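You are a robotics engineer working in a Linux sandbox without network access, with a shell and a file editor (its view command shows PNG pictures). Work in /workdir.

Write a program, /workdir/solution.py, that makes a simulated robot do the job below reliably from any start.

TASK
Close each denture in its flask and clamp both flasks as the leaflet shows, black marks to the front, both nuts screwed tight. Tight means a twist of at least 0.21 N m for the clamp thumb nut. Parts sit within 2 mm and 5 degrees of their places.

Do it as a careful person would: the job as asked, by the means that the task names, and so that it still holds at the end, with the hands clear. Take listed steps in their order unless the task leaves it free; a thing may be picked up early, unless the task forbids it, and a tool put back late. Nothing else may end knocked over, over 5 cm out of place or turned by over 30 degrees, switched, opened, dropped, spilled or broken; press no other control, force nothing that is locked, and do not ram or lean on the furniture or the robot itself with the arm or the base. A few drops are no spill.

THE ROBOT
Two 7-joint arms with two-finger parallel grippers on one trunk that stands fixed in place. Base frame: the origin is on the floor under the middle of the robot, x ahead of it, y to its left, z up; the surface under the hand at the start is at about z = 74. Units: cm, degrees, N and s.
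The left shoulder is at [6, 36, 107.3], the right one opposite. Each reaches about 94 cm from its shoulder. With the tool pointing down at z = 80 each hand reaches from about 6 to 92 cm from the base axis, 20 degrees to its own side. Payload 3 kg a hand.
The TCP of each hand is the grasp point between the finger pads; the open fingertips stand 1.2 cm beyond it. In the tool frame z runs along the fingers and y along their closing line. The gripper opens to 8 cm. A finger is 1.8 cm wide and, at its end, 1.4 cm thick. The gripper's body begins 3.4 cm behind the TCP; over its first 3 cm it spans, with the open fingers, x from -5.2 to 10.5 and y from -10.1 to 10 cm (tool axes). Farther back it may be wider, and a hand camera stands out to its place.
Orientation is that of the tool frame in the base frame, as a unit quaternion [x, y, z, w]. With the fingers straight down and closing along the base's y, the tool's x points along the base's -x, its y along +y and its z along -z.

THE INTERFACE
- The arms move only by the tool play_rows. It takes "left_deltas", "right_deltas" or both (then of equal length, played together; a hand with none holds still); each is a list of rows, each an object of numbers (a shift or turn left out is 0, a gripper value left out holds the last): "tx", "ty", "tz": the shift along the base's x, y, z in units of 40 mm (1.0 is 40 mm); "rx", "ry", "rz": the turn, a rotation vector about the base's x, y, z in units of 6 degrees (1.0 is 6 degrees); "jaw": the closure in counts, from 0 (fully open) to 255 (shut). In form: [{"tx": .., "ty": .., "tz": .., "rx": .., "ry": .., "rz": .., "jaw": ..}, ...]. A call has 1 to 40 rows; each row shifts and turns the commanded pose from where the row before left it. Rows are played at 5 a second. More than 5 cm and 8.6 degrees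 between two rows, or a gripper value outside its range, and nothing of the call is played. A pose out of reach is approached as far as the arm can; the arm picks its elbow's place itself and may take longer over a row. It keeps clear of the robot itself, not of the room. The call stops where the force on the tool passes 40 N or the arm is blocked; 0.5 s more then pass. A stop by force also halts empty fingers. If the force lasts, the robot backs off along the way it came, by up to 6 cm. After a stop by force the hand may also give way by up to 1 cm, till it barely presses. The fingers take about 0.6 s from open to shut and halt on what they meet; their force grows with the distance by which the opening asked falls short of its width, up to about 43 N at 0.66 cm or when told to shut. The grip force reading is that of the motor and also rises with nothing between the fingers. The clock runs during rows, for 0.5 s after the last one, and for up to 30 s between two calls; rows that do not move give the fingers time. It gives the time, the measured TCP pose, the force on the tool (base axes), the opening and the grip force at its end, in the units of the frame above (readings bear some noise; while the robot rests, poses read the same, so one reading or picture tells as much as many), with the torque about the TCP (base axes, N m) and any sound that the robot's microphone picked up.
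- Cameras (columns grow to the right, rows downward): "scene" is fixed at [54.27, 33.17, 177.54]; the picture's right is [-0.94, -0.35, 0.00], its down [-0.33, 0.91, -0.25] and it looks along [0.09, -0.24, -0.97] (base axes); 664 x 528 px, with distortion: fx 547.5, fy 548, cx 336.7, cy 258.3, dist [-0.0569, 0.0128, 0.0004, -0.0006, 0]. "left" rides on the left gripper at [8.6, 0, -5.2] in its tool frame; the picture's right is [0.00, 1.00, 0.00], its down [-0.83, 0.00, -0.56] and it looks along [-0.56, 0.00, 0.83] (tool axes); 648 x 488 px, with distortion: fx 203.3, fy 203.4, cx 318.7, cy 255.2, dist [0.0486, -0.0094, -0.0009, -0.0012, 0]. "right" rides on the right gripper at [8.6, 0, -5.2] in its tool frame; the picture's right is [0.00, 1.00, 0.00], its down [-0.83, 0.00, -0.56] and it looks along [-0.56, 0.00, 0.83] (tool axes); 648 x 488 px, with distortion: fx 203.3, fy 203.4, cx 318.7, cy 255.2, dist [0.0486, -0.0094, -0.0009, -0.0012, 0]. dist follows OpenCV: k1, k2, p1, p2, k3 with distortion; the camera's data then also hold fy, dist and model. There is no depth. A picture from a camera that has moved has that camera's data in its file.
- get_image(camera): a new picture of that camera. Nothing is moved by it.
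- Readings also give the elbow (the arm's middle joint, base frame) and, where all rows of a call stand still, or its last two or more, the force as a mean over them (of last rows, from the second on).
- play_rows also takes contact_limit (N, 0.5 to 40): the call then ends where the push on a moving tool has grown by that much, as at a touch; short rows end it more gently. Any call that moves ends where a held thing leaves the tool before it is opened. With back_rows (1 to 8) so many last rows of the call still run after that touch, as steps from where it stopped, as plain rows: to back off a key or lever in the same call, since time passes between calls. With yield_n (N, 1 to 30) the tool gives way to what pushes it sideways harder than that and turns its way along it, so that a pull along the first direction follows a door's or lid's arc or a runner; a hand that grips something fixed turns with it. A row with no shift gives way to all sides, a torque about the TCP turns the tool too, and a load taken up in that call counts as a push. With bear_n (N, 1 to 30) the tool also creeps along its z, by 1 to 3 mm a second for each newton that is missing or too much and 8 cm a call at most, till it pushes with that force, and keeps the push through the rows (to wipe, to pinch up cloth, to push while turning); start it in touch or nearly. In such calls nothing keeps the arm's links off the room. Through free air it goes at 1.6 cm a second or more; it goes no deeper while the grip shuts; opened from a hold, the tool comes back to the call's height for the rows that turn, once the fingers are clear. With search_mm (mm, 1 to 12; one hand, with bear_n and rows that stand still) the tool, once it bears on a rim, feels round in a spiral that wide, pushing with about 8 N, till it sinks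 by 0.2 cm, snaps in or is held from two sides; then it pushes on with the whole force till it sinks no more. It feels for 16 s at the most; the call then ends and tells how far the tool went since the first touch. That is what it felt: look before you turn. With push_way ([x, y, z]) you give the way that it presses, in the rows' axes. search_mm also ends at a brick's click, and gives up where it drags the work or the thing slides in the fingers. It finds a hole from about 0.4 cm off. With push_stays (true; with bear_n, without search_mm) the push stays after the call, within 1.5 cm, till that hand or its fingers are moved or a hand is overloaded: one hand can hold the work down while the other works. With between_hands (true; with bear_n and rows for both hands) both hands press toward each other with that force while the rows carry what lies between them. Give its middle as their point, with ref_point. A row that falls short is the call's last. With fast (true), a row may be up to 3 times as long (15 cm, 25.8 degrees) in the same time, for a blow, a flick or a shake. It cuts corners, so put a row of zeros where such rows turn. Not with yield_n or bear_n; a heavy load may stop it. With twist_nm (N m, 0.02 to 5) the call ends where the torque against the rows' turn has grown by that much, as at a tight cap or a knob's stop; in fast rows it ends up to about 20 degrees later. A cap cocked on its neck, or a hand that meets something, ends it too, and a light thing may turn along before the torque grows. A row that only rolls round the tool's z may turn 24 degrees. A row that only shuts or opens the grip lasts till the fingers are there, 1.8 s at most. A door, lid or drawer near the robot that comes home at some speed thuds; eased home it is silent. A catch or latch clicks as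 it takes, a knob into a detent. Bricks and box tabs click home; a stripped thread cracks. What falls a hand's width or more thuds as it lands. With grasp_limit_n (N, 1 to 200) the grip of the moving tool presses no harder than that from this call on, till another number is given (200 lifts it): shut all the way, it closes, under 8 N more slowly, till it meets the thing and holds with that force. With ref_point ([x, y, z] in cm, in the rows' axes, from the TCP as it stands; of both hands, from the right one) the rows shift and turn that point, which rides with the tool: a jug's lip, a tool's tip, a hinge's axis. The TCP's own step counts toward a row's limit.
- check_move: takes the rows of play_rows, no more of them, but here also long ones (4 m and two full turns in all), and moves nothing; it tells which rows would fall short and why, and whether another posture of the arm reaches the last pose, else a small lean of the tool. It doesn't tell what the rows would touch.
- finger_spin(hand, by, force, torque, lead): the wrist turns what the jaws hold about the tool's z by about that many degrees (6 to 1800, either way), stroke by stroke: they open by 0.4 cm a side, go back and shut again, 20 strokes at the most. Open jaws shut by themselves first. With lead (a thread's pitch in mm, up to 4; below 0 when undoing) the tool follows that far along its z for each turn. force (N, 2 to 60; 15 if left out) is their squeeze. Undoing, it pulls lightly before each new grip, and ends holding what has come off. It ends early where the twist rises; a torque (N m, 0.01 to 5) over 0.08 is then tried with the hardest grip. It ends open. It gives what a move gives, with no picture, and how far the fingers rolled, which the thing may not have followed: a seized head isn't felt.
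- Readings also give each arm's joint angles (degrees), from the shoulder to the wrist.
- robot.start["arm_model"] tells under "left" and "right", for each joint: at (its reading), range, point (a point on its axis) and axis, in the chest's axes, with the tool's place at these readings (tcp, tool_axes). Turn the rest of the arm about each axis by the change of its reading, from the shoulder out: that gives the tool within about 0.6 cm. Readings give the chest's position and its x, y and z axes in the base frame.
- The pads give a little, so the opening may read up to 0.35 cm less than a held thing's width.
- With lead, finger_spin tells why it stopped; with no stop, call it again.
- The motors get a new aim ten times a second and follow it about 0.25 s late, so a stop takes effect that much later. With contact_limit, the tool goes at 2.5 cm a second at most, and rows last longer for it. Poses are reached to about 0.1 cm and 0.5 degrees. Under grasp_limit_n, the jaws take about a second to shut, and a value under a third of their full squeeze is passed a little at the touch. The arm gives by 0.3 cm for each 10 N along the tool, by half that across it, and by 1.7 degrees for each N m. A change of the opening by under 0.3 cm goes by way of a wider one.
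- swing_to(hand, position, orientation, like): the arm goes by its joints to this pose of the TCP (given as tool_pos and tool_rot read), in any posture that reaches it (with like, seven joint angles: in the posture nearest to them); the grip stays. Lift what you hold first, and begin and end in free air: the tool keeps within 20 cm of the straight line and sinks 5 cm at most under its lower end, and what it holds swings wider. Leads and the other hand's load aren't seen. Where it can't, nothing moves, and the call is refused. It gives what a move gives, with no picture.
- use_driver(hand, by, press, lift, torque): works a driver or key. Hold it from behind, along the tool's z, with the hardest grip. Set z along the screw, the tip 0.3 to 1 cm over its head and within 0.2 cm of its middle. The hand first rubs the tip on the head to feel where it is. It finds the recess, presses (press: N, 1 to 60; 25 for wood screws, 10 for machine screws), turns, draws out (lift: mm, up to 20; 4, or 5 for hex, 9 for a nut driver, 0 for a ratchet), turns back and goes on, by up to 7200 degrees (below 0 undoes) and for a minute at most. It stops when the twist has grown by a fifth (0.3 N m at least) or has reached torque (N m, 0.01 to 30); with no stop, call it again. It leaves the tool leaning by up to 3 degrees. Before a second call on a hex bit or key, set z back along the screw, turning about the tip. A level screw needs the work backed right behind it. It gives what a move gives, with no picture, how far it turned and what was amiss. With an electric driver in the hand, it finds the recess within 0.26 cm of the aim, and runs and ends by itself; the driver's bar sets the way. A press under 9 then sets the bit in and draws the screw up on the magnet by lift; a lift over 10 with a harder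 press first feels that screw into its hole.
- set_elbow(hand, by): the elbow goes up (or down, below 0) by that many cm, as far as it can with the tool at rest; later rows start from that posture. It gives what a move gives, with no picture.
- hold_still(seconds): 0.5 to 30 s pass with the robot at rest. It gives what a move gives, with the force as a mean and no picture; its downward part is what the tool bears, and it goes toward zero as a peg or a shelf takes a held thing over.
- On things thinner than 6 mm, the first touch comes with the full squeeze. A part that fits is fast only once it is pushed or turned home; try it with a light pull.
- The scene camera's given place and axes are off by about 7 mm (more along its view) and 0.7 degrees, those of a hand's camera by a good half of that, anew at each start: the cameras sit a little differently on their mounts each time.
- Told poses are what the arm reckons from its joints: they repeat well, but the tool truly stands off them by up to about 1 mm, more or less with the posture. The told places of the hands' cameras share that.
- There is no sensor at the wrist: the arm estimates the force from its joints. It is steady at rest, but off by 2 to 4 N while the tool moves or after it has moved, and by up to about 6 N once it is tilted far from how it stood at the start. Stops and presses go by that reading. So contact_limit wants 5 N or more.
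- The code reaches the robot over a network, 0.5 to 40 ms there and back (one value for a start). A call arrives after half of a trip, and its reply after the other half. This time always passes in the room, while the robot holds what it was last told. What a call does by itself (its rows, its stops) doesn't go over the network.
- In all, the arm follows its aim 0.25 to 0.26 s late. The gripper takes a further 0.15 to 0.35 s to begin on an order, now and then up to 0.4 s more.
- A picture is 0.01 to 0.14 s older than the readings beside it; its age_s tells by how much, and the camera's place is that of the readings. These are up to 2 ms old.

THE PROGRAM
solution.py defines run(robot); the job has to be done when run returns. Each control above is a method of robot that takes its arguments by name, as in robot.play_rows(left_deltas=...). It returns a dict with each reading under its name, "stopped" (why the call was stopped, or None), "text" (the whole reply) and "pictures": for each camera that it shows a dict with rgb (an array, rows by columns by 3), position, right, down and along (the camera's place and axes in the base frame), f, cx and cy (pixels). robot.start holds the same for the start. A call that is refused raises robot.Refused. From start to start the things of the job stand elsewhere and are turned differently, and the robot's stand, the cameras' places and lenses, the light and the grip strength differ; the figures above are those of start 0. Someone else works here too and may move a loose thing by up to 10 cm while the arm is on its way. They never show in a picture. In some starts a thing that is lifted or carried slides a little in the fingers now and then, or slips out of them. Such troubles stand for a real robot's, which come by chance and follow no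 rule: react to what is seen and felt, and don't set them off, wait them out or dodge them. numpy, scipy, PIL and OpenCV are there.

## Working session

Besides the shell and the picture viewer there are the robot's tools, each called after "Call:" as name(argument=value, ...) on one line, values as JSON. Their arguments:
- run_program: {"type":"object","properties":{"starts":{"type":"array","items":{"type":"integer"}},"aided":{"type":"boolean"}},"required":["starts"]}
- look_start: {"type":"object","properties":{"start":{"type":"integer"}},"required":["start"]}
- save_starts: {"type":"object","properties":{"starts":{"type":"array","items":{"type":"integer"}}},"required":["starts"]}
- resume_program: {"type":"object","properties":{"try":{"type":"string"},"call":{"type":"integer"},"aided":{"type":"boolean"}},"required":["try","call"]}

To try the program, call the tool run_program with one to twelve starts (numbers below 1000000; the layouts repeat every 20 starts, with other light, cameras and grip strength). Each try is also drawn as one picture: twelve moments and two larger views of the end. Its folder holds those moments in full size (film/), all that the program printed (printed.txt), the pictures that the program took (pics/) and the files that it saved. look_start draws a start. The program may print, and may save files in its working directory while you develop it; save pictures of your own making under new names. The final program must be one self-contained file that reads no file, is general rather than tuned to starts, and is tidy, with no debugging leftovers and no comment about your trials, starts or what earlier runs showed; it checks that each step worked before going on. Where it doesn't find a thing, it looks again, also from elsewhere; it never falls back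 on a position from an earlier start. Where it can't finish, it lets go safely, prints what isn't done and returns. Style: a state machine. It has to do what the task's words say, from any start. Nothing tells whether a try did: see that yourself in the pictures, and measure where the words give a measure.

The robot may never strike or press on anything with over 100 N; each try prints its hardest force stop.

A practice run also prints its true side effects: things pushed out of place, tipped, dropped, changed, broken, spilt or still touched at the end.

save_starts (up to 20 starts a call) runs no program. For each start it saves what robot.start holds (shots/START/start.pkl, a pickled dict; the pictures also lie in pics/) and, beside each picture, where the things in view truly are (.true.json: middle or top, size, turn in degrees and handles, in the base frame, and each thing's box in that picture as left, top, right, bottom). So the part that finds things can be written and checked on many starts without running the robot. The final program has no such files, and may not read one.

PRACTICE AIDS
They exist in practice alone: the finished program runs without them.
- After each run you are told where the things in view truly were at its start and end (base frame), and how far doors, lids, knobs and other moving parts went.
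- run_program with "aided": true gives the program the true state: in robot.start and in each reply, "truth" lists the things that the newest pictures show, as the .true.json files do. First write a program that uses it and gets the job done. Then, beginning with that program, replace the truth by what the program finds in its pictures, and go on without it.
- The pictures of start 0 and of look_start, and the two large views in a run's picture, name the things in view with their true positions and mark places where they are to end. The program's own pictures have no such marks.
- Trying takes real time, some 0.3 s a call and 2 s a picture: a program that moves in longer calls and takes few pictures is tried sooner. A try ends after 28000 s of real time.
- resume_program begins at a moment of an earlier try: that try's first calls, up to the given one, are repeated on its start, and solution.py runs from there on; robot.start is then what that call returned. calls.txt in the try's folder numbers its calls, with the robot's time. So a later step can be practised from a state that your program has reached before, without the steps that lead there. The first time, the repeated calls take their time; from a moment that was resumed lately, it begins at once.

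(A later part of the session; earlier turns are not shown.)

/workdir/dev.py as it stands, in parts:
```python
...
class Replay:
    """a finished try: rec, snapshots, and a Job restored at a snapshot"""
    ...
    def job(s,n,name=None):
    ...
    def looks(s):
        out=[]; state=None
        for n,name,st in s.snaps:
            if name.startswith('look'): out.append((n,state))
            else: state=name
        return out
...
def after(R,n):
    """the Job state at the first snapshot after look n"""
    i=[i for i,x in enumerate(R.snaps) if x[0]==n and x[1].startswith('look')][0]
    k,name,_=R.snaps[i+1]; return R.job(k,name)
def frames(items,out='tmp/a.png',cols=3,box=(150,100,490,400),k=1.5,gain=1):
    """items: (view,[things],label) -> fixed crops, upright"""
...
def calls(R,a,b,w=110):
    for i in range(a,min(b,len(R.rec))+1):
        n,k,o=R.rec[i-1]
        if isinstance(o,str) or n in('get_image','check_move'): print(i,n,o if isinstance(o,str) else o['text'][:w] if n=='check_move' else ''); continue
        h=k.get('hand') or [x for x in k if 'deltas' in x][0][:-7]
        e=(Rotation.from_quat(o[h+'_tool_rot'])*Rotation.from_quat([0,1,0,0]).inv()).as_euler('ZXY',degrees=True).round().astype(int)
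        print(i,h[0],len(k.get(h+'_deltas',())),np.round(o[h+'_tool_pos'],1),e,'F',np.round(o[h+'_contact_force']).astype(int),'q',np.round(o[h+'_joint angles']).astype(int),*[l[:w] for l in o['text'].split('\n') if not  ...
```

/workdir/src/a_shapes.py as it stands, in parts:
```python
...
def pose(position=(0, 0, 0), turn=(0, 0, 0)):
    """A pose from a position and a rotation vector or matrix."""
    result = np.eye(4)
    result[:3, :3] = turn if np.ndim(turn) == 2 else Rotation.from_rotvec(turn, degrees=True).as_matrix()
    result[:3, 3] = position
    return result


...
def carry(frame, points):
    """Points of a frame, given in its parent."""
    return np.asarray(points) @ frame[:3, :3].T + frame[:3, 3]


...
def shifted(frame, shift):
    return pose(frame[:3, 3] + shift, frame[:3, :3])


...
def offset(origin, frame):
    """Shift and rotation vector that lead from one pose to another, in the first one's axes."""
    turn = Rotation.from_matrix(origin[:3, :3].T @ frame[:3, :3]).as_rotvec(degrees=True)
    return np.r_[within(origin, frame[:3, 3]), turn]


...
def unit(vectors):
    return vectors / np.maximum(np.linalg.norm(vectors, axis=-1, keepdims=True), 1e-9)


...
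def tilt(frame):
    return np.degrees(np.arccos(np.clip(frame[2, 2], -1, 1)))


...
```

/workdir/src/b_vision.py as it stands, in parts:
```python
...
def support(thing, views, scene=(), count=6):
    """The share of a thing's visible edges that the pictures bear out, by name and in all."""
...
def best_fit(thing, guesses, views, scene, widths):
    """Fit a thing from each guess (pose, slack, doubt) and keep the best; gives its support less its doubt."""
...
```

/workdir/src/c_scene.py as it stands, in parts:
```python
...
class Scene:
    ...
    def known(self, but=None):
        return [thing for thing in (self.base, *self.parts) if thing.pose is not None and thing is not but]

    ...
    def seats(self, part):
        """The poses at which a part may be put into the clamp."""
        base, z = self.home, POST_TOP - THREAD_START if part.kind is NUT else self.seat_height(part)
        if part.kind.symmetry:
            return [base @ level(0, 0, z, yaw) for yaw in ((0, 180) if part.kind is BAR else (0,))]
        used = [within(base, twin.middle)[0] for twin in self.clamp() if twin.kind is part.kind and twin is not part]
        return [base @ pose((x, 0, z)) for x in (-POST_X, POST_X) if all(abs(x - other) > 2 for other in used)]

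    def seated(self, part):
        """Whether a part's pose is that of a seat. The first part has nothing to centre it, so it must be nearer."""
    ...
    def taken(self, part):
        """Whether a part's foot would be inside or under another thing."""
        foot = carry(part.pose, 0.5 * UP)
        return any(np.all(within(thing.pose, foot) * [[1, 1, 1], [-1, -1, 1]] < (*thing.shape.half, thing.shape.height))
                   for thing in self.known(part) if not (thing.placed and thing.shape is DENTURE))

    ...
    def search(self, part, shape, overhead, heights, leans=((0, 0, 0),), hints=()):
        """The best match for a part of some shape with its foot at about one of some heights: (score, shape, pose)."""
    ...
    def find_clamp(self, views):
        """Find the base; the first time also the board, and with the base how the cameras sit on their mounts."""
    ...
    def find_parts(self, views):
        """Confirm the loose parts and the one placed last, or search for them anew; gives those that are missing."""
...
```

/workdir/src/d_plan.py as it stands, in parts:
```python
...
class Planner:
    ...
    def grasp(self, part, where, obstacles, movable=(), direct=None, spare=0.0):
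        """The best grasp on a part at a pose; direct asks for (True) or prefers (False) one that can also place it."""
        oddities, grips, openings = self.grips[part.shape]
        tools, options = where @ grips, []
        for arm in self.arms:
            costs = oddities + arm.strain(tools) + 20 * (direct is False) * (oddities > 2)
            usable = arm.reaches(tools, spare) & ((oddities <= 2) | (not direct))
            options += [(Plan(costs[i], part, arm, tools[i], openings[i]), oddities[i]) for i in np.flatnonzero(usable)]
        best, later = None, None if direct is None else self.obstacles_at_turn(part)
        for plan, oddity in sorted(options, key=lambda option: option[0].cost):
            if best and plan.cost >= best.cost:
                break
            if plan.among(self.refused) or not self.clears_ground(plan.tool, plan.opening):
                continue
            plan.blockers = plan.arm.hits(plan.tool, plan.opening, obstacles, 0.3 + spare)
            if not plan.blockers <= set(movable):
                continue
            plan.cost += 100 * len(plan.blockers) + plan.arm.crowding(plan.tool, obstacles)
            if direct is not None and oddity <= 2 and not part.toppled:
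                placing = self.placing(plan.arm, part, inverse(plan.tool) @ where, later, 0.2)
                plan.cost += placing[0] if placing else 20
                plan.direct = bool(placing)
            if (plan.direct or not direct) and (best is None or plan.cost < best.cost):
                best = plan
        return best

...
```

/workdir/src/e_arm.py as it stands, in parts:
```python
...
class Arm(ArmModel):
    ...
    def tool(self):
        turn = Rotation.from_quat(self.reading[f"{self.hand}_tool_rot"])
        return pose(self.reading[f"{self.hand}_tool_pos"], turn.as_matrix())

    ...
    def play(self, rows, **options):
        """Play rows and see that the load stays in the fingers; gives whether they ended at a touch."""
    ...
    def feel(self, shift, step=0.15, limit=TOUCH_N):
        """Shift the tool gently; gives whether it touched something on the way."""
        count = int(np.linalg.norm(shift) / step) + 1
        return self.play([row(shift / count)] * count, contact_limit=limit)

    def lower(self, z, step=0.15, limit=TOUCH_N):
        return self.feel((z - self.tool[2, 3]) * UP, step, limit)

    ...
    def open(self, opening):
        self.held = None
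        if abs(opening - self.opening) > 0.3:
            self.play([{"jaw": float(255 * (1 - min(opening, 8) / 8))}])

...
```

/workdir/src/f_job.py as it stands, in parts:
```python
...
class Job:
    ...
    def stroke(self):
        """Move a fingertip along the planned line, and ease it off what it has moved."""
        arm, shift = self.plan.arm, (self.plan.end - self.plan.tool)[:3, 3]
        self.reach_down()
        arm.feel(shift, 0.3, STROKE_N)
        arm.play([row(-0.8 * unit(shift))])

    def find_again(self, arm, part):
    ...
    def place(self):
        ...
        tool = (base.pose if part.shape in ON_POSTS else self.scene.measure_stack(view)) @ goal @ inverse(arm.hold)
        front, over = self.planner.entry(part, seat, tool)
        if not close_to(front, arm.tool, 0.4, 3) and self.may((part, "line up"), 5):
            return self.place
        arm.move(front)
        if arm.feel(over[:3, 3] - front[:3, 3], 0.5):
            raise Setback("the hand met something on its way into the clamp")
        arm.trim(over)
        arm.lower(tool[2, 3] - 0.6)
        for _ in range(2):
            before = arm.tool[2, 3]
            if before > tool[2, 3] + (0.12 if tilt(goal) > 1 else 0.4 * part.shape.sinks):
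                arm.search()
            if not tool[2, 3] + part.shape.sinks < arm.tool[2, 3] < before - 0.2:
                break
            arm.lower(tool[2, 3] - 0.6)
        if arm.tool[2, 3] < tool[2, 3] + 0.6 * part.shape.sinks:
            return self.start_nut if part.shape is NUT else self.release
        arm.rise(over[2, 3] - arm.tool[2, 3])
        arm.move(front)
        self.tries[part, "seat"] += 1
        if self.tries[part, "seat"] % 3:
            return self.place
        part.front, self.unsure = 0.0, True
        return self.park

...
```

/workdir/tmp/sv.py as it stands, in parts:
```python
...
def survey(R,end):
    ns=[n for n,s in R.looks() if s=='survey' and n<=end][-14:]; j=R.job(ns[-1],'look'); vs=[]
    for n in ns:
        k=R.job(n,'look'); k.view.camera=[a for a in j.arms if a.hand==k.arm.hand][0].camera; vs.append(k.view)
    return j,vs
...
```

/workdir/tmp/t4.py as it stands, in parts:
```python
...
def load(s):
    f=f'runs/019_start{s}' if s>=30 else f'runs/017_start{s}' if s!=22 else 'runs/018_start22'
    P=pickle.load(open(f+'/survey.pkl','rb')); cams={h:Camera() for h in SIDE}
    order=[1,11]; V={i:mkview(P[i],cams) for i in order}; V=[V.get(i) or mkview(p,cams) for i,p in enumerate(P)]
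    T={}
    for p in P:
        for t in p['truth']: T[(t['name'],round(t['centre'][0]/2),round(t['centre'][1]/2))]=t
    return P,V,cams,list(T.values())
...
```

Call:
resume_program(try="045_start64", call=553, aided=true)

```text
start 64: the program ran to its end; ended at 919 s after 3 calls; force stops 0; side effects: none; picture: runs/046_start64/film.png
truly, at the start (base frame, cm): brass flask bottom middle [55.3, 32.5, 76.0], turned -98.0 degrees; pink denture middle [73.5, 36.0, 75.6], turned -90.0 degrees; brass flask ring middle [70.6, 27.1, 76.2], turned 22.0 degrees; brass flask cover middle [86.1, 12.8, 75.6], turned -174.0 degrees; silver flask bottom middle [56.8, -7.9, 76.1], turned 17.0 degrees; red denture middle [74.7, -21.0, 75.6], turned -40.0 degrees; silver flask ring middle [65.2, -19.4, 76.2], turned 54.0 degrees; silver flask cover middle [73.5, -8.0, 75.6], turned -90.0 degrees; blue press bar middle [58.5, 6.2, 75.3], turned 28.0 degrees; yellow clamp spring middle [56.3, 18.4, 75.9], turned 119.0 degrees; yellow clamp spring middle [62.5, 19.4, 75.9], turned -84.0 degrees; clamp thumb nut middle [82.9, -3.6, 75.6], turned 120.0 degrees; clamp thumb nut middle [84.0, -18.2, 75.6], turned 167.0 degrees; flask clamp base middle [74.0, 8.5, 83.0], turned -90.0 degrees; grey parts board middle [71.0, 8.5, 75.0], turned -90.0 degrees; teal t-shirt middle [68.6, -45.0, 78.5], its own corners (two of the hem, then the upper outer ends) [[73.0, -31.4, 74.6], [70.5, -45.0, 74.5], [60.9, -36.4, 74.7], [76.5, -38.0, 74.5]], the middle of its top edge [67.7, -58.9, 75.3], 13% lying open
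truly, at the end (base frame, cm): brass flask bottom middle [74.1, 8.6, 77.8], turned -90.0 degrees; brass flask ring middle [74.1, 8.6, 79.9], turned -90.0 degrees; brass flask cover middle [74.1, 8.6, 81.5], turned -90.0 degrees; silver flask bottom middle [74.2, 8.6, 83.0], turned -90.0 degrees; red denture middle [74.2, 8.6, 84.0], turned -90.0 degrees; silver flask ring middle [65.2, -19.4, 76.2], turned 54.0 degrees; silver flask cover middle [63.0, -0.4, 75.6], turned 0.0 degrees; blue press bar middle [58.5, 6.2, 75.3], turned 28.0 degrees; yellow clamp spring middle [56.3, 18.4, 75.9], turned 119.0 degrees; yellow clamp spring middle [62.5, 19.4, 75.9], turned -84.0 degrees; clamp thumb nut middle [82.9, -3.6, 75.6], turned 120.0 degrees; clamp thumb nut middle [84.0, -18.2, 75.6], turned 167.0 degrees; flask clamp base middle [74.0, 8.6, 83.0], turned -90.0 degrees; grey parts board middle [71.0, 8.5, 75.0], turned -90.0 degrees; folded teal t-shirt middle [75.1, 60.3, 76.9], turned -89.0 degrees; folded teal t-shirt middle [75.7, 60.7, 74.9], turned -91.0 degrees
left {'name': 'silver flask bottom', 'centre': [74.2, 8.6, 83.0], 'size': [9.0, 5.8, 2.6], 'yaw': -90.0, 'tilt': 0}
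left {'name': 'red denture', 'centre': [74.2, 8.6, 84.0], 'size': [5.2, 4.0, 1.6], 'yaw': -90.0, 'tilt': 0}
left {'name': 'flask clamp base', 'centre': [74.0, 8.6, 83.0], 'size': [16.0, 9.6, 16.5], 'yaw': -90.0, 'tilt': 0}
right {'name': 'silver flask bottom', 'centre': [74.2, 8.6, 83.0], 'size': [9.0, 5.8, 2.6], 'yaw': -90.0, 'tilt': 0}
right {'name': 'red denture', 'centre': [74.2, 8.6, 84.0], 'size': [5.2, 4.0, 1.6], 'yaw': -90.0, 'tilt': 0}
right {'name': 'flask clamp base', 'centre': [74.0, 8.6, 83.0], 'size': [16.0, 9.6, 16.5], 'yaw': -90.0, 'tilt': 0}
scene {'name': 'silver flask bottom', 'centre': [74.2, 8.6, 83.0], 'size': [9.0, 5.8, 2.6], 'yaw': -90.0, 'tilt': 0}
scene {'name': 'red denture', 'centre': [74.2, 8.6, 84.0], 'size': [5.2, 4.0, 1.6], 'yaw': -90.0, 'tilt': 0}
scene {'name': 'flask clamp base', 'centre': [74.0, 8.6, 83.0], 'size': [16.0, 9.6, 16.5], 'yaw': -90.0, 'tilt': 0}
```

View /workdir/tmp/a.png

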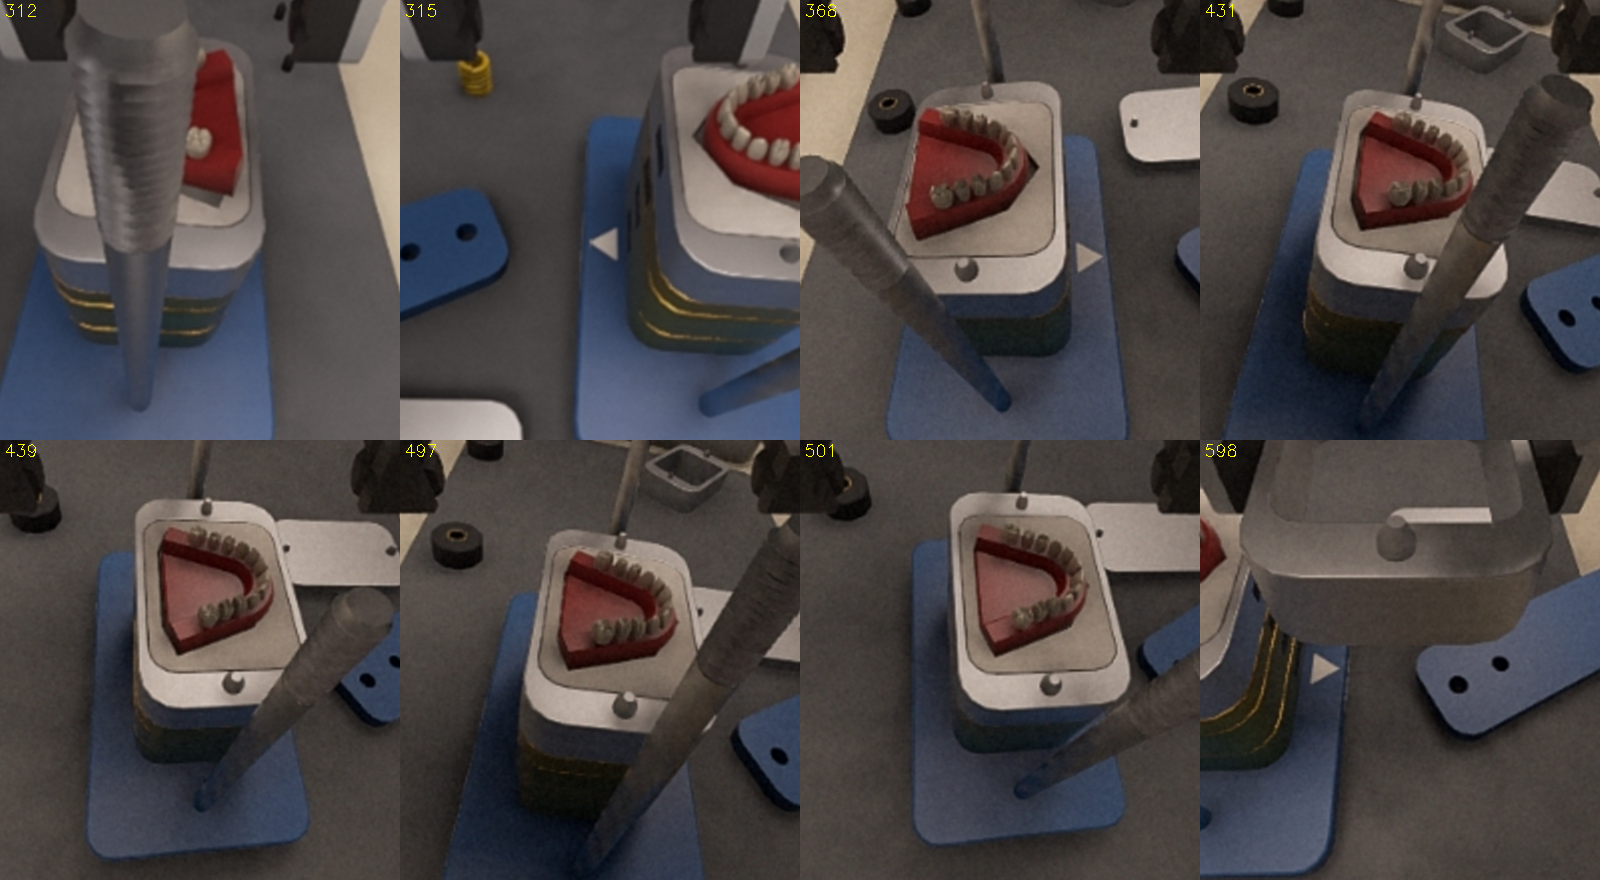

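```bash
cd /workdir; cat > tmp/a.py <<'E'
import glob,re
for f in sorted(glob.glob('runs/0[34]*/log.txt')):
    L=open(f).read().split('\n'); part=None
    for i,l in enumerate(L):
        if 'CHOOSE' in l: part=re.search(r'CHOOSE (.*?) \[',l); part=part and part.group(1)
        if 'SEARCH' in l:
            lo=[x for x in L[max(i-3,0):i] if 'lower' in x]; went=[x for x in L[i-2:i] if 'went since' in x]
            nxt=[x for x in L[i+1:i+12] if 'CHECK' in x or 'hold' in x or 'SETBACK' in x or 'lower' in x]
            a=float(re.search(r'above=(\S+)',lo[-1]).group(1))-.6 if lo else 9
            print(f[5:16],l[:4],part.replace('flask ',''),f'{a:.2f}',re.search(r'touch: (\[.*?\])',went[-1]).group(1) if went else L[i-1][20:100],re.sub(' +',' ',nxt[0][6:50]) if nxt and 'CHECK' in nxt[0] else nxt and nxt[0][6:14])
E
python3 tmp/a.py | sort -k3,4 | cut -c1-130
```

```text
032_start6/  459 black nut 0.58 [-0.01, 0.0, -0.01]  CHECK black nut [-0.05 0.03 -0.14 0.06 0
033_start13  580 black nut 0.25 [-0.01, 0.0, -0.01]  CHECK True black nut [-0. -0. -0.19 -0.
033_start18  769 black nut 0.28 [0.01, 0.0, -0.01]  CHECK True black nut [ 0.11 0.02 -0.17 0.
033_start4/  591 black nut 0.48 [-0.02, 0.0, 0.0]  CHECK True black nut [ 0.09 -0.02 -0.15 0.
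036_start20  762 black nut 0.50 [0.03, 0.06, -0.48]  CHECK True black nut [-0.11 -0.01 -0.15 0.
036_start20  882 black nut 0.52 [0.06, -0.13, -0.49]  CHECK True black nut [ 0.15 0.07 -0.14 -0.
040_start40  463 black nut 0.45 [0.09, 0.2, -0.5]  CHECK True black nut [-0.11 -0.01 -0.17 -0.
040_start40  516 black nut 0.27 [0.03, -0.2, -0.25]  CHECK True black nut [-0.01 -0.01 -0.17 0.
040_start57  618 black nut 0.35 [0.01, 0.03, -0.03]  CHECK True black nut [-0.1 0.07 -0.16 0.
045_start62  625 black nut 0.41 [-0.14, -0.09, -0.48]  CHECK True black nut [-0.06 0.05 -0.16 0.
045_start63  692 black nut 0.42 [0.08, -0.18, -0.48]  CHECK True black nut [ 0.12 0.04 -0.15 0.
045_start69  596 black nut 0.43 [-0.15, -0.22, -0.45]  CHECK True black nut [-0.09 0.03 -0.34 0.
030_start14  548 blue press bar 0.32 [-0.14, 0.17, -0.02]  hold [-
030_start14  559 blue press bar 0.31 [-0.12, -0.06, 0.0]  hold [-
030_start14  571 blue press bar 0.30 [-0.16, 0.17, 0.0]  lower t
031_start13  490 blue press bar 3.24 [0.07, -0.05, -0.08]  CHECK blue press bar [-0.05 -0.01 0.07 -0.
042_start46  693 blue press bar 0.76 [-0.07, 0.1, -0.6]  CHECK True blue press bar [ 0.11 0. 0.1
042_start49  873 blue press bar 3.74 [-0.08, 0.02, -0.33]  CHECK True blue press bar [-0.04 -0.1 0.0
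045_start69  507 blue press bar 1.20 [0.01, -0.05, -0.01]  CHECK True blue press bar [ 0.08 0.03 0.0
042_start46  213 brass bottom 0.47 [0.0, 0.15, 0.02]  hold [-
045_start60   82 brass bottom 0.29 [0.02, -0.08, -0.07]  CHECK True brass flask bottom [ 0.05 -0.03 
030_start7/  328 brass cover 0.71 [-0.19, -0.19, -0.06]  hold [-
045_start60  223 brass cover 0.27 [-0.2, -0.16, -0.05]  CHECK True brass flask cover [ 0.09 -0.02 
033_start13  208 brass ring 0.80 [-0.12, -0.11, -0.09]  hold [-
045_start66  204 brass ring 0.13 [-0.27, 0.07, 0.04]  CHECK True brass flask ring [ 0.05 -0.05 0
030_start0/  140 pink denture 0.39 [-0.11, 0.11, -0.25]  CHECK pink denture [-0.1 -0.07 0.11 0.43
036_start13  327 pink denture 0.57 [0.01, 0.1, -0.49]  CHECK True pink denture [-0.04 -0.07 -0.03 
045_start61  127 pink denture 0.15 [-0.02, -0.27, 0.05]  CHECK True pink denture [-0.14 0.01 0.04 
030_start0/  305 red denture 0.35 [-0.16, -0.12, -0.39]  CHECK red denture [ 0.07 -0.24 -0.04 -1.02 
030_start1/  268 red denture 0.33 [-0.14, -0.49, -0.27]  CHECK red denture [ 0.43 -0.17 0.06 1.45 
030_start3/  418 red denture 0.32 [-0.12, 0.07, -0.13]  CHECK red denture [-0.04 -0.19 0.15 1.01 
030_start7/  396 red denture 0.27 [-0.12, -0.31, 0.02]  CHECK red denture [ 0.39 -0.23 0.08 0.82 
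040_start41  249 red denture 0.51 [0.19, -0.23, -0.5]  CHECK True red denture [ 0.18 -0.04 -0.08 -
045_start64  308 red denture 0.16 [0.31, 0.51, 0.01]  CHECK False red denture [-0.4 0.36 -0.02 
030_start0/  276 silver bottom 0.32 [-0.3, -0.03, -0.27]  CHECK silver flask bottom [ 0.09 -0.15 0.0
030_start13  365 silver bottom 0.92 [-0.04, 0.26, -0.54]  hold [-
030_start13  381 silver bottom 0.55 [-0.27, -0.27, -0.04]  hold [-
033_start8/  297 silver bottom 0.25 [-0.09, -0.17, -0.06]  CHECK False silver flask bottom [0.11 0.01 
033_start8/  440 silver bottom 0.30 [-0.27, -0.1, -0.14]  CHECK False silver flask bottom [ 0.1 -0.0
033_start8/  593 silver bottom 0.33 [0.08, -0.21, -0.15] ETBACK t
033_start8/  748 silver bottom 0.37 [-0.25, -0.2, -0.13]  CHECK False silver flask bottom [ 0. -0.0
036_start13  600 silver bottom 0.70 [0.12, 0.13, -0.17]  hold [-
030_start1/  379 silver cover 0.49 [-0.12, -0.06, -0.52]  CHECK silver flask cover [ 0.08 -0.08 0.06
042_start46  664 silver cover 0.30 [-0.43, 0.09, 0.02]  CHECK True silver flask cover [-0. -0.22 
030_start1/  300 silver ring 0.74 [-0.25, -0.16, -0.61]  CHECK silver flask ring [ 0.17 -0.17 0.13 
030_start7/  442 silver ring 0.72 [-0.06, -0.11, -0.62]  CHECK silver flask ring [ 0.05 0.02 0.02 
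031_start13  399 silver ring 0.30 [0.05, 0.16, -0.1]  CHECK silver flask ring [-0.23 0.01 0.02 
033_start18  352 silver ring 0.24 [-0.22, 0.17, -0.06]  CHECK True silver flask ring [-0.08 -0.19 -
032_start10  462 yellow spring 3.48 [0.03, -0.23, -3.38] ETBACK t
032_start16  509 yellow spring 1.04 [0.01, 0.09, -0.08]  CHECK yellow spring [ 0.05 0.04 0.07 1.9
033_start19  502 yellow spring 3.22 [-0.03, -0.11, 0.0]  CHECK True yellow spring [ 0.05 -0.01 0.03
040_start41  422 yellow spring 0.92 [0.03, -0.07, -0.01]  CHECK True yellow spring [-0.01 -0.1 0.14
040_start42  738 yellow spring 1.38 [-0.05, -0.11, -0.17]  CHECK True yellow spring [-0.02 -0.1 0.01
040_start43  546 yellow spring 3.40 [-0.21, -0.23, -3.45]  CHECK True yellow spring [ 0.04 0.05 -0.08
040_start47  490 yellow spring 3.45 [0.08, 0.0, -1.0]  CHECK True yellow spring [-0.08 -0.05 0.02
042_start46  721 yellow spring 3.48 [0.1, -0.02, -3.43]  CHECK True yellow spring [-0.08 0.04 0.01
042_start46  809 yellow spring 0.28 [0.06, 0.08, 0.0]  CHECK True yellow spring [-0.02 0.09 0.02
045_start63  565 yellow spring 3.39 [0.17, -0.12, -3.38]  CHECK True yellow spring [-0.08 -0.01 0.11
045_start66  515 yellow spring 3.45 [0.09, -0.15, -3.49]  CHECK True yellow spring [ 0.14 -0.05 0.01
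045_start66  540 yellow spring 2.69 [0.01, 0.04, -0.18] ETBACK t
```

```bash
cd /workdir && for s in 65 66 68; do echo == $s; grep -v "^ *[0-9]*      *[a-z]" runs/045_start$s/log.txt | grep -B6 -A1 SETBACK | grep -v "seen $" | cut -c1-190; done
```

```text
== 65
 108   lower touch=False above=0.03 F=[0.5, 0.1, -1.0]
 113   base s0.85 
 114 CHOOSE brass flask bottom [55.2 22.3 75.5] c14 left  yrp[-88.  12.   0.] [-0.4  0.   1.7] o6.5 [] direct f5.6 -> approach
 123   lower touch=True above=1.67 F=[0.6, 0.6, 0.9]
 124   lower touch=True above=1.56 F=[1.0, 0.9, -0.6]
 124 SETBACK the fingers didn't get down to the brass flask bottom
 124 recover cpu103
 126 survey cpu103
 171   base s0.85 
 172 CHOOSE brass flask bottom [55.2 22.3 75.5] c14 right  yrp[ 92. -12.  -0.] [0.4 0.  1.7] o6.5 [] direct f5.6 -> approach
 180   lower touch=True above=1.68 F=[-1.9, 1.8, 0.5]
 181   lower touch=True above=1.61 F=[0.5, 2.2, 0.1]
 181 SETBACK the fingers didn't get down to the brass flask bottom
 181 recover cpu108
== 66
   0 survey cpu1
  45 CHOOSE silver flask ring [64.5  2.1 75.9] c14 right  yrp[91. -9. 12.] [1.6 0.  2.6] o6.5 []  f5.8 -> approach
  49 SETBACK the silver flask ring isn't where it was
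  49 recover cpu67
--
 535   hold [-0.26 -0.02  1.87] pitch 0.0 w1.74 s0.66 
 535   base s0.73 
 539   lower touch=True above=3.29 F=[-2.2, 0.2, 1.2]
 540    play_rows ['the left tool went since the first touch: [0.01, 0.04, -0.18]']
 540   SEARCH None
 544   base s0.73 
 544 SETBACK the yellow spring doesn't seem to sit in its place
 544 recover cpu109
== 68
  71   lower touch=False above=-0.01 F=[1.5, 0.6, 0.3]
  76   base s0.80 
  77 CHOOSE brass flask cover [87.2  3.  74.9] c63 left PULL[-8.   2.1] yrp[165.   0.  38.] [-3.5  0.7  2.8] o0.0 []  f24.6 -> approach
  82 pull cpu104
  85   lower touch=False above=-0.12 F=[0.1, -0.1, 0.3]
  87 SETBACK the left arm stopped in row 1 (left hand): the force on the tool passed its limit at 40 N (the readings are from after the stop); the commanded pose is now the measured one
  87 recover cpu104
```

```bash
cd /workdir && cat > tmp/a.py <<'E'
from dev import *
it=[]
R=Replay('045_start65'); calls(R,121,125); print([x for x in R.looks() if 110<x[0]<125 or 172<x[0]<182 or 226<x[0]<250])
for n,s in R.looks():
    if s=='approach' and 114<n<240: j=R.job(n,'look'); it.append((j.view,[after(R,n).plan.part],n)); print(n,after(R,n).plan.part.pose[:3,2:].T, after(R,n).plan.tool[:3,3])
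R=Replay('045_start66'); calls(R,536,544)
for n,s in R.looks():
    if 533<n<546: j=R.job(n,'look'); it.append((j.view,[after(R,n).plan.part],n)); print(after(R,n).plan.part.pose[:3,2:].T)
R=Replay('045_start68'); calls(R,83,91)
for n,s in R.looks():
    if 77<n<95: j=R.job(n,'look'); it.append((j.view,[after(R,n).plan.part],n)); print(after(R,n).plan.part.pose[:3].T)
frames(it,cols=4,box=(200,100,440,340),k=1.7)
E
./py tmp/a.py; grep -A12 "^ 22[0-9] CHOOSE" runs/045_start65/log.txt | cut -c1-170;  grep -v "^ *[0-9]*      *[a-z]" runs/045_start68/log.txt | grep CHOOSE | head -9 | cut -c1-170; grep -v "^ *[0-9]*      *[a-z]" runs/045_start66/log.txt | grep -A5 "544 recover" | cut -c1-170
```

```text
121 l 1 [55.  22.6 80.7] [-87  12  -1] F [1 0 0] q [  2  22   8 140 -39   8 -39]
122 l 1 [55.  22.6 80.7] [-87  12  -1] F [1 0 0] q [  2  22   8 140 -39   8 -39]
123 l 15 [55.  22.6 77.9] [-87  12  -1] F [1 1 1] q [  7  27   2 138 -43   4 -35] stopped in row 11 (left hand): the force on the tool changed by as much as was asked; the commanded pose now l
124 l 6 [55.  22.6 77.8] [-87  12   0] F [ 1  1 -1] q [  7  27   2 138 -43   4 -35] stopped in row 4 (left hand): the force on the tool changed by as much as was asked; the commanded pose now li
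125 l 3 [55.  22.7 77.8] [-87  12   0] F [-1  0 -1] q [  7  27   2 138 -43   4 -35]
[(113, 'slide_base'), (119, 'approach'), (177, 'approach'), (228, 'survey'), (234, 'approach'), (241, 'grasp'), (248, 'park')]
119 [[-0.21  0.    0.98]
 [55.37 22.22 74.55]] [54.99 22.62 76.21]
177 [[-0.22 -0.    0.98]
 [55.44 22.32 74.58]] [55.09 21.92 76.24]
234 [[-0.22  0.    0.98]
 [55.49 22.32 74.57]] [55.17 20.73 76.25]
536 l 1 [71.1 -2.6 93.8] [-180    0    0] F [-2  0  1] q [  10   52   34   67  -28   69 -137]
537 l 7 [74.3 -2.6 93.8] [-180    0    0] F [-2  1 -1] q [  14   59   32   52  -28   75 -141]
538 l 1 [74.2 -2.6 94. ] [180   0   0] F [-2  2  0] q [  13   59   32   53  -28   75 -141]
539 l 33 [74.2 -2.6 92.4] [180   0   0] F [-2  0  1] q [  13   60   32   54  -28   73 -141] stopped in row 11 (left hand): the force on the tool changed by as much as was asked; the commanded pose now l
540 l 3 [74.2 -2.5 89.6] [176   0   0] F [ -4 -12  10] q [  13   61   32   56  -29   70 -144] the left tool went since the first touch: [0.01, 0.04, -0.18]
541 l 1 [74.2 -2.5 89.6] [176   0   0] F [-2  1  1] q [  13   61   32   55  -29   70 -144]
542 l 3 [74.4 -2.  92.5] [176   0   0] F [-2 -1  0] q [  12   59   32   55  -28   72 -144]
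543 l 3 [74.4 -2.  92.5] [176   0   0] F [-2 -2  0] q [  12   59   32   55  -28   72 -144]
544 get_image 
[[-0.02 -0.    1.  ]
 [70.53 -2.64 91.95]]
[[ 0.    0.    1.  ]
 [74.01 -2.56 87.87]]
83 l 1 [88.1  6.5 81.8] [166  -1  38] F [ 1 -1  0] q [   7   73   20   55  -48   20 -146]
84 l 1 [88.1  6.6 81.8] [166  -1  38] F [ 0 -1  0] q [   7   73   20   55  -48   20 -146]
85 l 16 [88.1  6.6 77.1] [166  -1  38] F [0 0 0] q [   9   81   19   48  -48   19 -148]
86 l 28 [80.4  8.8 77.7] [166   0  38] F [ 6 -2  3] q [  13   61    2   80  -60    2 -122]
87 l 1 [80.8  8.7 77.3] [166  -1  38] F [1 0 2] q [  12   62    4   78  -59    4 -123] stopped in row 1 (left hand): the force on the tool passed its limit at 40 N (the readings are from after the 
88 l 3 [80.8  8.7 77.3] [166  -1  38] F [2 0 0] q [  12   62    4   78  -59    4 -123]
89 r 3 [ 66.1 -46.1 101. ] [0 0 0] F [-1 -1  1] q [ -7  14  -3 110   1  56 -10]
90 l 31 [61.9 -2.6 96.1] [0 0 0] F [ 0  0 -2] q [36 29 -2 94  1 57 34]
91 l 1 [61.9 -2.6 96.1] [0 0 0] F [ 0  1 -1] q [36 29 -2 94  1 57 34]
[[ 0.03 -1.   -0.01]
 [ 0.98  0.03 -0.18]
 [ 0.18 -0.01  0.98]
 [87.08  3.04 74.56]]
[[ 0.03 -1.   -0.01]
 [ 0.98  0.03 -0.18]
 [ 0.18 -0.01  0.98]
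 [87.08  3.04 74.56]]
 229 CHOOSE brass flask bottom [55.2 22.3 75.5] c24 right  yrp[ 92. -12.  -0.] [ 1.6 -0.   1.7] o6.5 []  f5.6 -> approach
 234   seen 
 236   lower touch=True above=1.61 F=[-0.7, 1.4, 0.6]
 237   lower touch=False above=0.09 F=[0.8, 1.3, 1.8]
 241   hold [-1.63  0.03  1.79] pitch 0.1 w5.81 s0.82 
 241 park cpu114
 244   lower touch=True above=0.91 F=[1.4, -0.2, -4.4]
 250 CHOOSE brass flask bottom [58.4 20.2 75.8] c10 left  yrp[-90.   0.  -0.] [-0.4  0.   1.7] o7.4 [] direct f13.7 -> approach
 254   seen 
 257   lower touch=False above=-0.04 F=[1.4, 0.5, -0.6]
 261   hold [-0.4   0.05  1.73] pitch 0.1 w5.81 s0.90 
 265   hold [-0.42  0.07  1.77] pitch 0.1 w5.81 s0.91 
 265   base s0.44 
  45 CHOOSE silver flask cover [ 73.4 -18.1  75.3] c0 right  yrp[90.  0. -0.] [ 0.4 -0.   1.3] o7.4 []  f7.6 -> approach
  66 CHOOSE clamp base [73.9 -1.6 75.6] c24 left PULL[ -0.  -10.4] yrp[-90.   0. -11.] [-9.6 -2.7  2. ] o4.0 []  f9.2 -> slide_base
  77 CHOOSE brass flask cover [87.2  3.  74.9] c63 left PULL[-8.   2.1] yrp[165.   0.  38.] [-3.5  0.7  2.8] o0.0 []  f24.6 -> approach
 136 CHOOSE brass flask cover [82.4  5.5 75.3] c4 left  yrp[-52.  -0. -12.] [-0.4  0.   1.5] o7.4 []  f18.1 -> approach
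 156 CHOOSE clamp base [ 74.1 -10.8  75.6] c27 right PULL[-0.3 13.5] yrp[ 91.   0. -11.] [ 9.6 -2.7  2. ] o4.0 []  f9.2 -> slide_base
 169 CHOOSE black nut [83.2 -7.8 75.6] c12 right  yrp[-97.  -0.  38.] [0.  0.  1.7] o4.7 []  f0.0 -> approach
 189 CHOOSE clamp base [73.7  1.2 75.6] c18 left PULL[-0.  -4.3] yrp[-90.  -0. -11.] [-9.6 -2.7  2. ] o4.0 []  f9.2 -> slide_base
 200 CHOOSE brass flask bottom [60.  14.2 75.8] c11 left  yrp[ 2.  0. -0.] [-0.4  0.   1.7] o7.4 [] direct f7.5 -> approach
 231 CHOOSE pink denture [73.5 26.1 75.6] c11 left  yrp[-90.  -0.  -0.] [-0.1  0.   1.7] o5.5 [] direct f0.0 -> approach
 544 recover cpu109
 546 survey cpu109
 591   base s0.78 
 591   CHECK True yellow spring [ 0.05 -0.02 -0.01 -0.02 -0.03 -0.12] 
 592 CHOOSE black nut [ 82.  -18.5  75.6] c4 right  yrp[66.  0.  0.] [0.  0.  1.4] o4.7 [] direct f0.0 -> approach
 597   seen 
```

View /workdir/tmp/a.png

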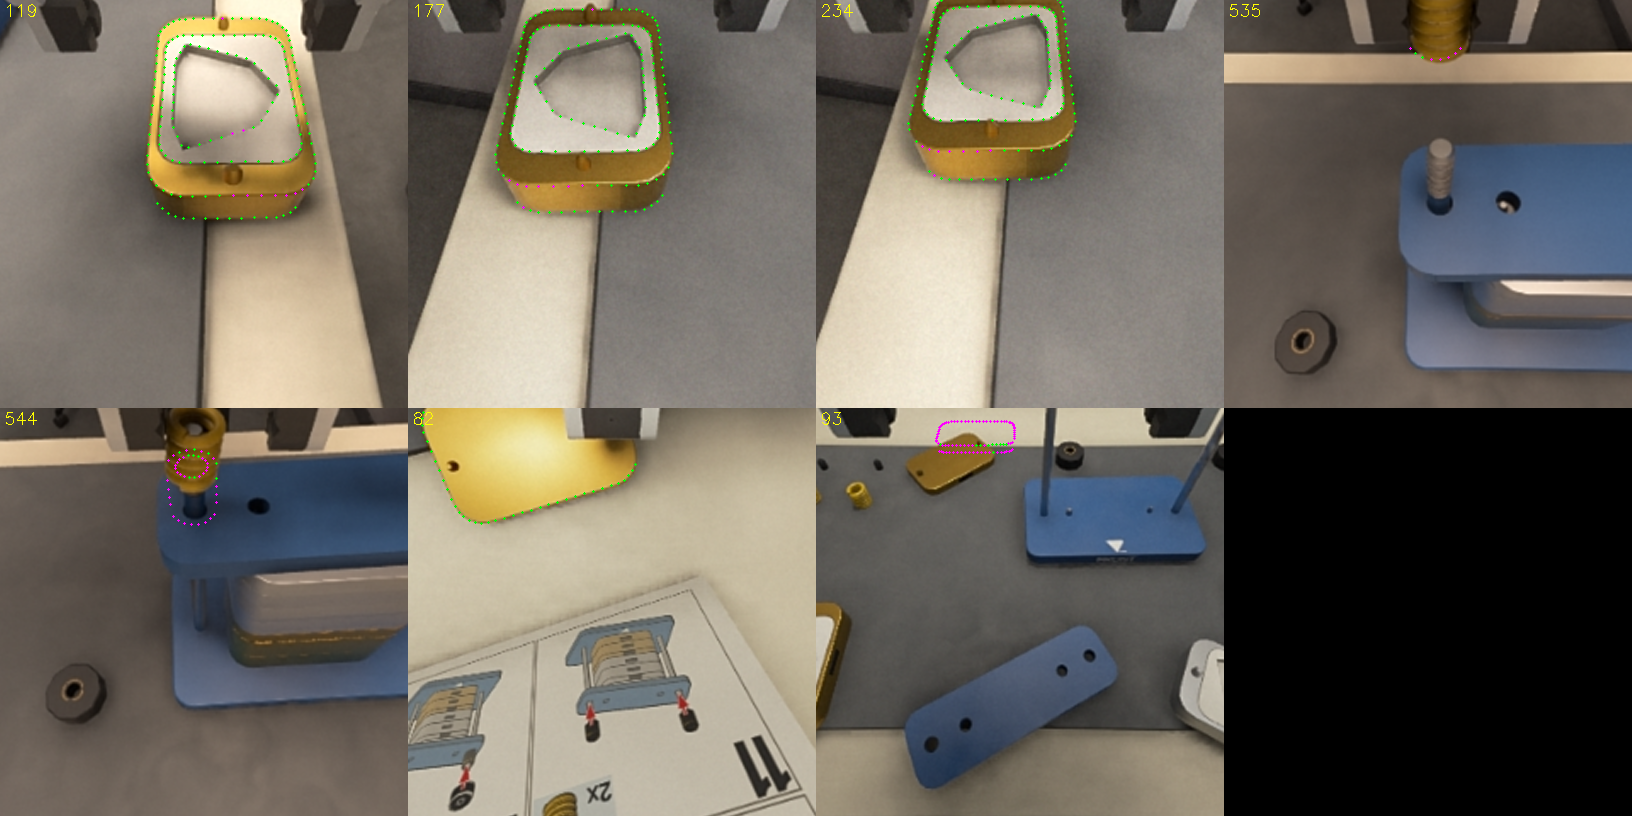

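```bash
cd /workdir && cat tmp/sv.py; cat > tmp/b.py <<'E'
from tmp.sv import *
R=Replay('045_start64')
for end in (363,426,492,553):
    t=time.time(); out=survey(R,end); j=out[0] if isinstance(out,tuple) else out
    views=out[1]; sc=j.scene; sc.latest=sc.parts[5]; sc.find_clamp(views); m=sc.find_parts(views); p=sc.parts[5]
    print(end,[x.name for x in m],p.placed,p.pose is not None and (offset(sc.seats(p)[0],p.pose),sc.seated(p),round(support(p,views,sc.known(p))['all'],2)),round(time.time()-t))
    for sl in (STANDING,LOOSE):
        s=best_fit(p,[(sc.seats(p)[0],sl,0)],views,sc.known(p),NEARBY[1:]); print('    ',offset(sc.seats(p)[0],p.pose),round(s,2),sc.taken(p))
E
./py tmp/b.py
```

```text
from tmp.held import *
def survey(R,end):
    ns=[n for n,s in R.looks() if s=='survey' and n<=end][-14:]; j=R.job(ns[-1],'look'); vs=[]
    for n in ns:
        k=R.job(n,'look'); k.view.camera=[a for a in j.arms if a.hand==k.arm.hand][0].camera; vs.append(k.view)
    return j,vs
if __name__=='__main__':
  for run,end in (('033_start13',652),('033_start25',640)):
    R=Replay(run); j,vs=survey(R,end); sc=j.scene; print(sc.find_parts(vs))
    for p in sc.todo():
        print(run,p.name,p.toppled and TOPPLED.index(p.shape),p.middle,tilt(p.pose),heading(p.pose[:3,0]),rd(support(p,vs,sc.known(p))),brassiness(p,vs,sc.known(p)))
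        pl=j.planner.first_move(p,set(sc.loose()),False); print(pl and (pl.cost,pl.arm.hand,pl.end is None,tilt(DOWN@pl.tool)))
  out={}
  for j in cases(['032_*','033_*'],('approach','park')):
    p=j.plan.part
    if p.shape is NUT and j.scene.refine(p,[j.view]):
        out.setdefault(j.state,[]).append(brassiness(p,[j.view],j.scene.known(p)))
        if j.state=='park':
            m=p.middle; ok=j.scene.find(p,Overhead([j.view],m[:2]-16,m[:2]+16)); print(j.tag,ok,p.toppled,ok and p.middle-m)
  for d in sorted(glob.glob('runs/03[23]_*')):
    R=Replay(d[5:]); j,vs=survey(R,46); k=[x for x in R.snaps if x[1]=='choose'][0]; J=R.job(k[0],'choose')
    for a,b in zip(j.arms,J.arms): a.camera.pose=b.camera.pose
    out.setdefault('survey',[]).extend(brassiness(p,vs,J.scene.known(p)) for p in J.scene.loose() if p.shape is NUT)
  for k in out: print(k,np.sort(out[k]))
363 [] False (array([-0.2 ,  0.35,  0.14,  8.52, -1.88,  2.84]), False, np.float64(0.86)) 6
     [-0.23  0.16  0.08  0.05 -0.03  2.21] 0.68 False
     [-0.2   0.35  0.14  8.52 -1.88  2.84] 0.86 False
426 [] False (array([  0.05,  -0.28,   0.11, -12.11, -20.15,   3.65]), False, np.float64(0.65)) 15
     [-0.14 -0.19 -0.08  0.   -0.01  0.68] 0.78 False
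     [-0.09 -0.2  -0.11 -1.45 -2.92  0.56] 0.87 True
492 [] False (array([  0.12,   0.09,   0.08, -11.5 , -20.45,   2.79]), False, np.float64(0.68)) 16
     [-0.07  0.17 -0.08 -0.   -0.02 -0.09] 0.84 False
     [-0.02  0.14 -0.14 -2.78 -2.53 -0.56] 0.91 True
553 [] False (array([ 0.01,  0.2 , -0.08, -0.04, -1.76, -0.16]), np.True_, np.float64(0.87)) 14
     [-0.03  0.2  -0.07  0.01 -0.02 -0.27] 0.87 False
     [ 0.01  0.2  -0.08 -0.08 -1.76 -0.14] 0.88 False
```

```bash
cd /workdir && cp -r src tmp/src_046 && cat > tmp/a.py <<'E'
from tmp.ed import ed
ed('c','''        foot = carry(part.pose, 0.5 * UP)
''','''        foot = carry(part.pose, (0.9 if part.kind is DENTURE else 0.5) * UP)    # a denture sinks into its flask
''')
ed('d','''        tools, options = where @ grips, []
''','''        overhang = (part.shape.height - part.shape.tip_z) * where[:3, 2] * [1, 1, 0]
        tools, options = shifted(where, overhang / 2) @ grips, []
''')
ed('f','''        arm.play([row(-0.8 * unit(shift))])
''','''        arm.feel(0.4 * UP - 0.8 * unit(shift), 0.3, STROKE_N)

    @staticmethod
    def sink(arm, tool, rolled):
        """Lower the held part to a tool pose, feeling round if it stands too high; gives whether it got there."""
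        shape, z = arm.held.shape, tool[2, 3]
        seated = 0.6 * shape.sinks
        doubtful = seated if shape is DENTURE else 0.12 if rolled else 0.4 * shape.sinks
        arm.lower(z - 0.6)
        for _ in range(2):
            before = arm.tool[2, 3]
            if before > z + doubtful:
                arm.search()
            if not z + shape.sinks < arm.tool[2, 3] < before - 0.2:
                break
            arm.lower(z - 0.6)
        return arm.tool[2, 3] < z + seated and np.linalg.norm((arm.tool - tool)[:2, 3]) < 0.5
''',
('''        arm.lower(tool[2, 3] - 0.6)
        for _ in range(2):''','''            return self.start_nut if'''),
'''        if self.sink(arm, tool, rolled=tilt(goal) > 1):
''')
E
./py tmp/a.py && ./py tmp/b.py | grep -v "^    " && cat > tmp/a.py <<'E'
from dev import *
# how far from the aim did searches leave the tool, and how far did it spring after the release?
for d in sorted(glob.glob('runs/04[0-5]_*/rec.pkl')):
    rec,_=pickle.load(open(d,'rb'))
    for i,(n,k,o) in enumerate(rec):
        if 'search_mm' in k:
            h=[x for x in k if 'deltas' in x][0][:-7]; P=lambda i:np.array(rec[i][2][h+'_tool_pos'])
            print(d[5:16],i+1,'w',o[h+'_width'],(P(i)-P(i-2))[:2],'F',np.round(o[h+'_contact_force']),'next',rec[i+1][0][:6],(P(i+1)-P(i))[:2],(P(i+2)-P(i))[:2],round(o['time_s']-rec[i-1][2]['time_s']))
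E
./py tmp/a.py
```

```text
363 [] False (array([-0.2 ,  0.35,  0.14,  8.52, -1.88,  2.84]), False, np.float64(0.86)) 6
426 [] False (array([  0.05,  -0.28,   0.11, -12.11, -20.15,   3.65]), False, np.float64(0.65)) 18
492 [] False (array([  0.12,   0.09,   0.08, -11.5 , -20.45,   2.79]), False, np.float64(0.68)) 16
553 [] False (array([ 0.03,  0.19, -0.09, -0.78, -2.43, -0.55]), np.True_, np.float64(0.88)) 14
040_start40 463 w 2.92 [0.13 0.26] F [ 2.  0. -0.] next finger [-0.04 -0.08] [ 0.03 -0.13] 6
040_start40 516 w 2.96 [ 0.03 -0.16] F [ 1. -1.  9.] next finger [-0.27  0.63] [-0.28  0.64] 17
040_start41 249 w 3.86 [ 0.21 -0.25] F [-2.  0.  2.] next play_r [-0.01  0.  ] [ 0.09 -0.05] 7
040_start41 422 w 1.63 [ 0.07 -0.11] F [ 0. -1.  3.] next play_r [0. 0.] [-0.01 -0.03] 11
040_start42 738 w 1.75 [-0.03 -0.14] F [3. 1. 3.] next play_r [-0.03  0.  ] [-0.06  0.  ] 11
040_start43 546 w 1.64 [-0.15 -0.18] F [ 2. -1.  2.] next play_r [-0.01  0.01] [-0.02  0.  ] 8
040_start47 490 w 1.63 [ 0.13 -0.09] F [1. 0. 2.] next play_r [0. 0.] [0.   0.05] 5
040_start57 618 w 3.0 [-0.02 -0.01] F [-1. -0.  1.] next finger [0.48 0.25] [0.52 0.28] 4
042_start46 213 w 5.79 [0.01 0.11] F [-11. -10.   6.] next play_r [0.29 0.7 ] [-7.15 -0.14] 17
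042_start46 664 w 5.74 [-0.48  0.07] F [-2. -1.  7.] next play_r [0. 0.] [ 0.   -0.01] 17
042_start46 693 w 4.77 [-0.01  0.12] F [ 1. -2. -0.] next play_r [0.   0.01] [0.01 0.03] 3
042_start46 721 w 1.63 [ 0.19 -0.06] F [ 1. -1.  3.] next play_r [0.   0.01] [-0.03 -0.02] 4
042_start46 809 w 1.63 [0.08 0.08] F [-1.  0.  2.] next play_r [0.08 0.03] [ 0.05 -0.03] 5
042_start49 873 w 4.76 [0.01 0.02] F [ 4. -3.  1.] next play_r [-0.02 -0.03] [-0.01 -0.04] 7
045_start60 82 w 5.8 [ 0.02 -0.14] F [-3.  4.  6.] next play_r [-0.02  0.01] [ 0.09 -0.18] 17
045_start60 223 w 5.8 [-0.12 -0.12] F [ 0. -2.  5.] next play_r [0. 0.] [-0.11  0.09] 17
045_start61 127 w 3.87 [-0.01 -0.24] F [10.  7. 10.] next play_r [0. 0.] [-0.43 -0.5 ] 17
045_start62 625 w 3.07 [-0.17 -0.05] F [ 0. -1. -0.] next finger [0.44 0.01] [0.45 0.  ] 7
045_start63 565 w 1.73 [ 0.22 -0.14] F [-1. -0.  5.] next play_r [-0.01  0.01] [0.01 0.05] 6
045_start63 692 w 3.17 [ 0.15 -0.19] F [-1.  1.  2.] next finger [-0.06  0.07] [-0.08  0.1 ] 8
045_start64 308 w 3.91 [0.31 0.43] F [-6.  1.  9.] next play_r [-0.02 -0.02] [ 0.24 -0.12] 17
045_start66 204 w 5.77 [-0.28 -0.03] F [ 9. -5.  4.] next play_r [0.01 0.01] [-0.31  0.12] 17
045_start66 515 w 1.74 [ 0.1  -0.18] F [-2. -0.  3.] next play_r [-0.01  0.  ] [ 0.04 -0.01] 6
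045_start66 540 w 1.63 [-0.01  0.03] F [ -4. -12.  10.] next play_r [ 0.01 -0.01] [0.15 0.57] 19
045_start69 507 w 4.77 [-0.05 -0.07] F [-9. 10.  9.] next play_r [-0.01  0.  ] [ 0.09 -0.37] 18
045_start69 596 w 3.11 [-0.13 -0.19] F [ 2.  4. -1.] next finger [-0.13 -0.24] [-0.09 -0.19] 6
```

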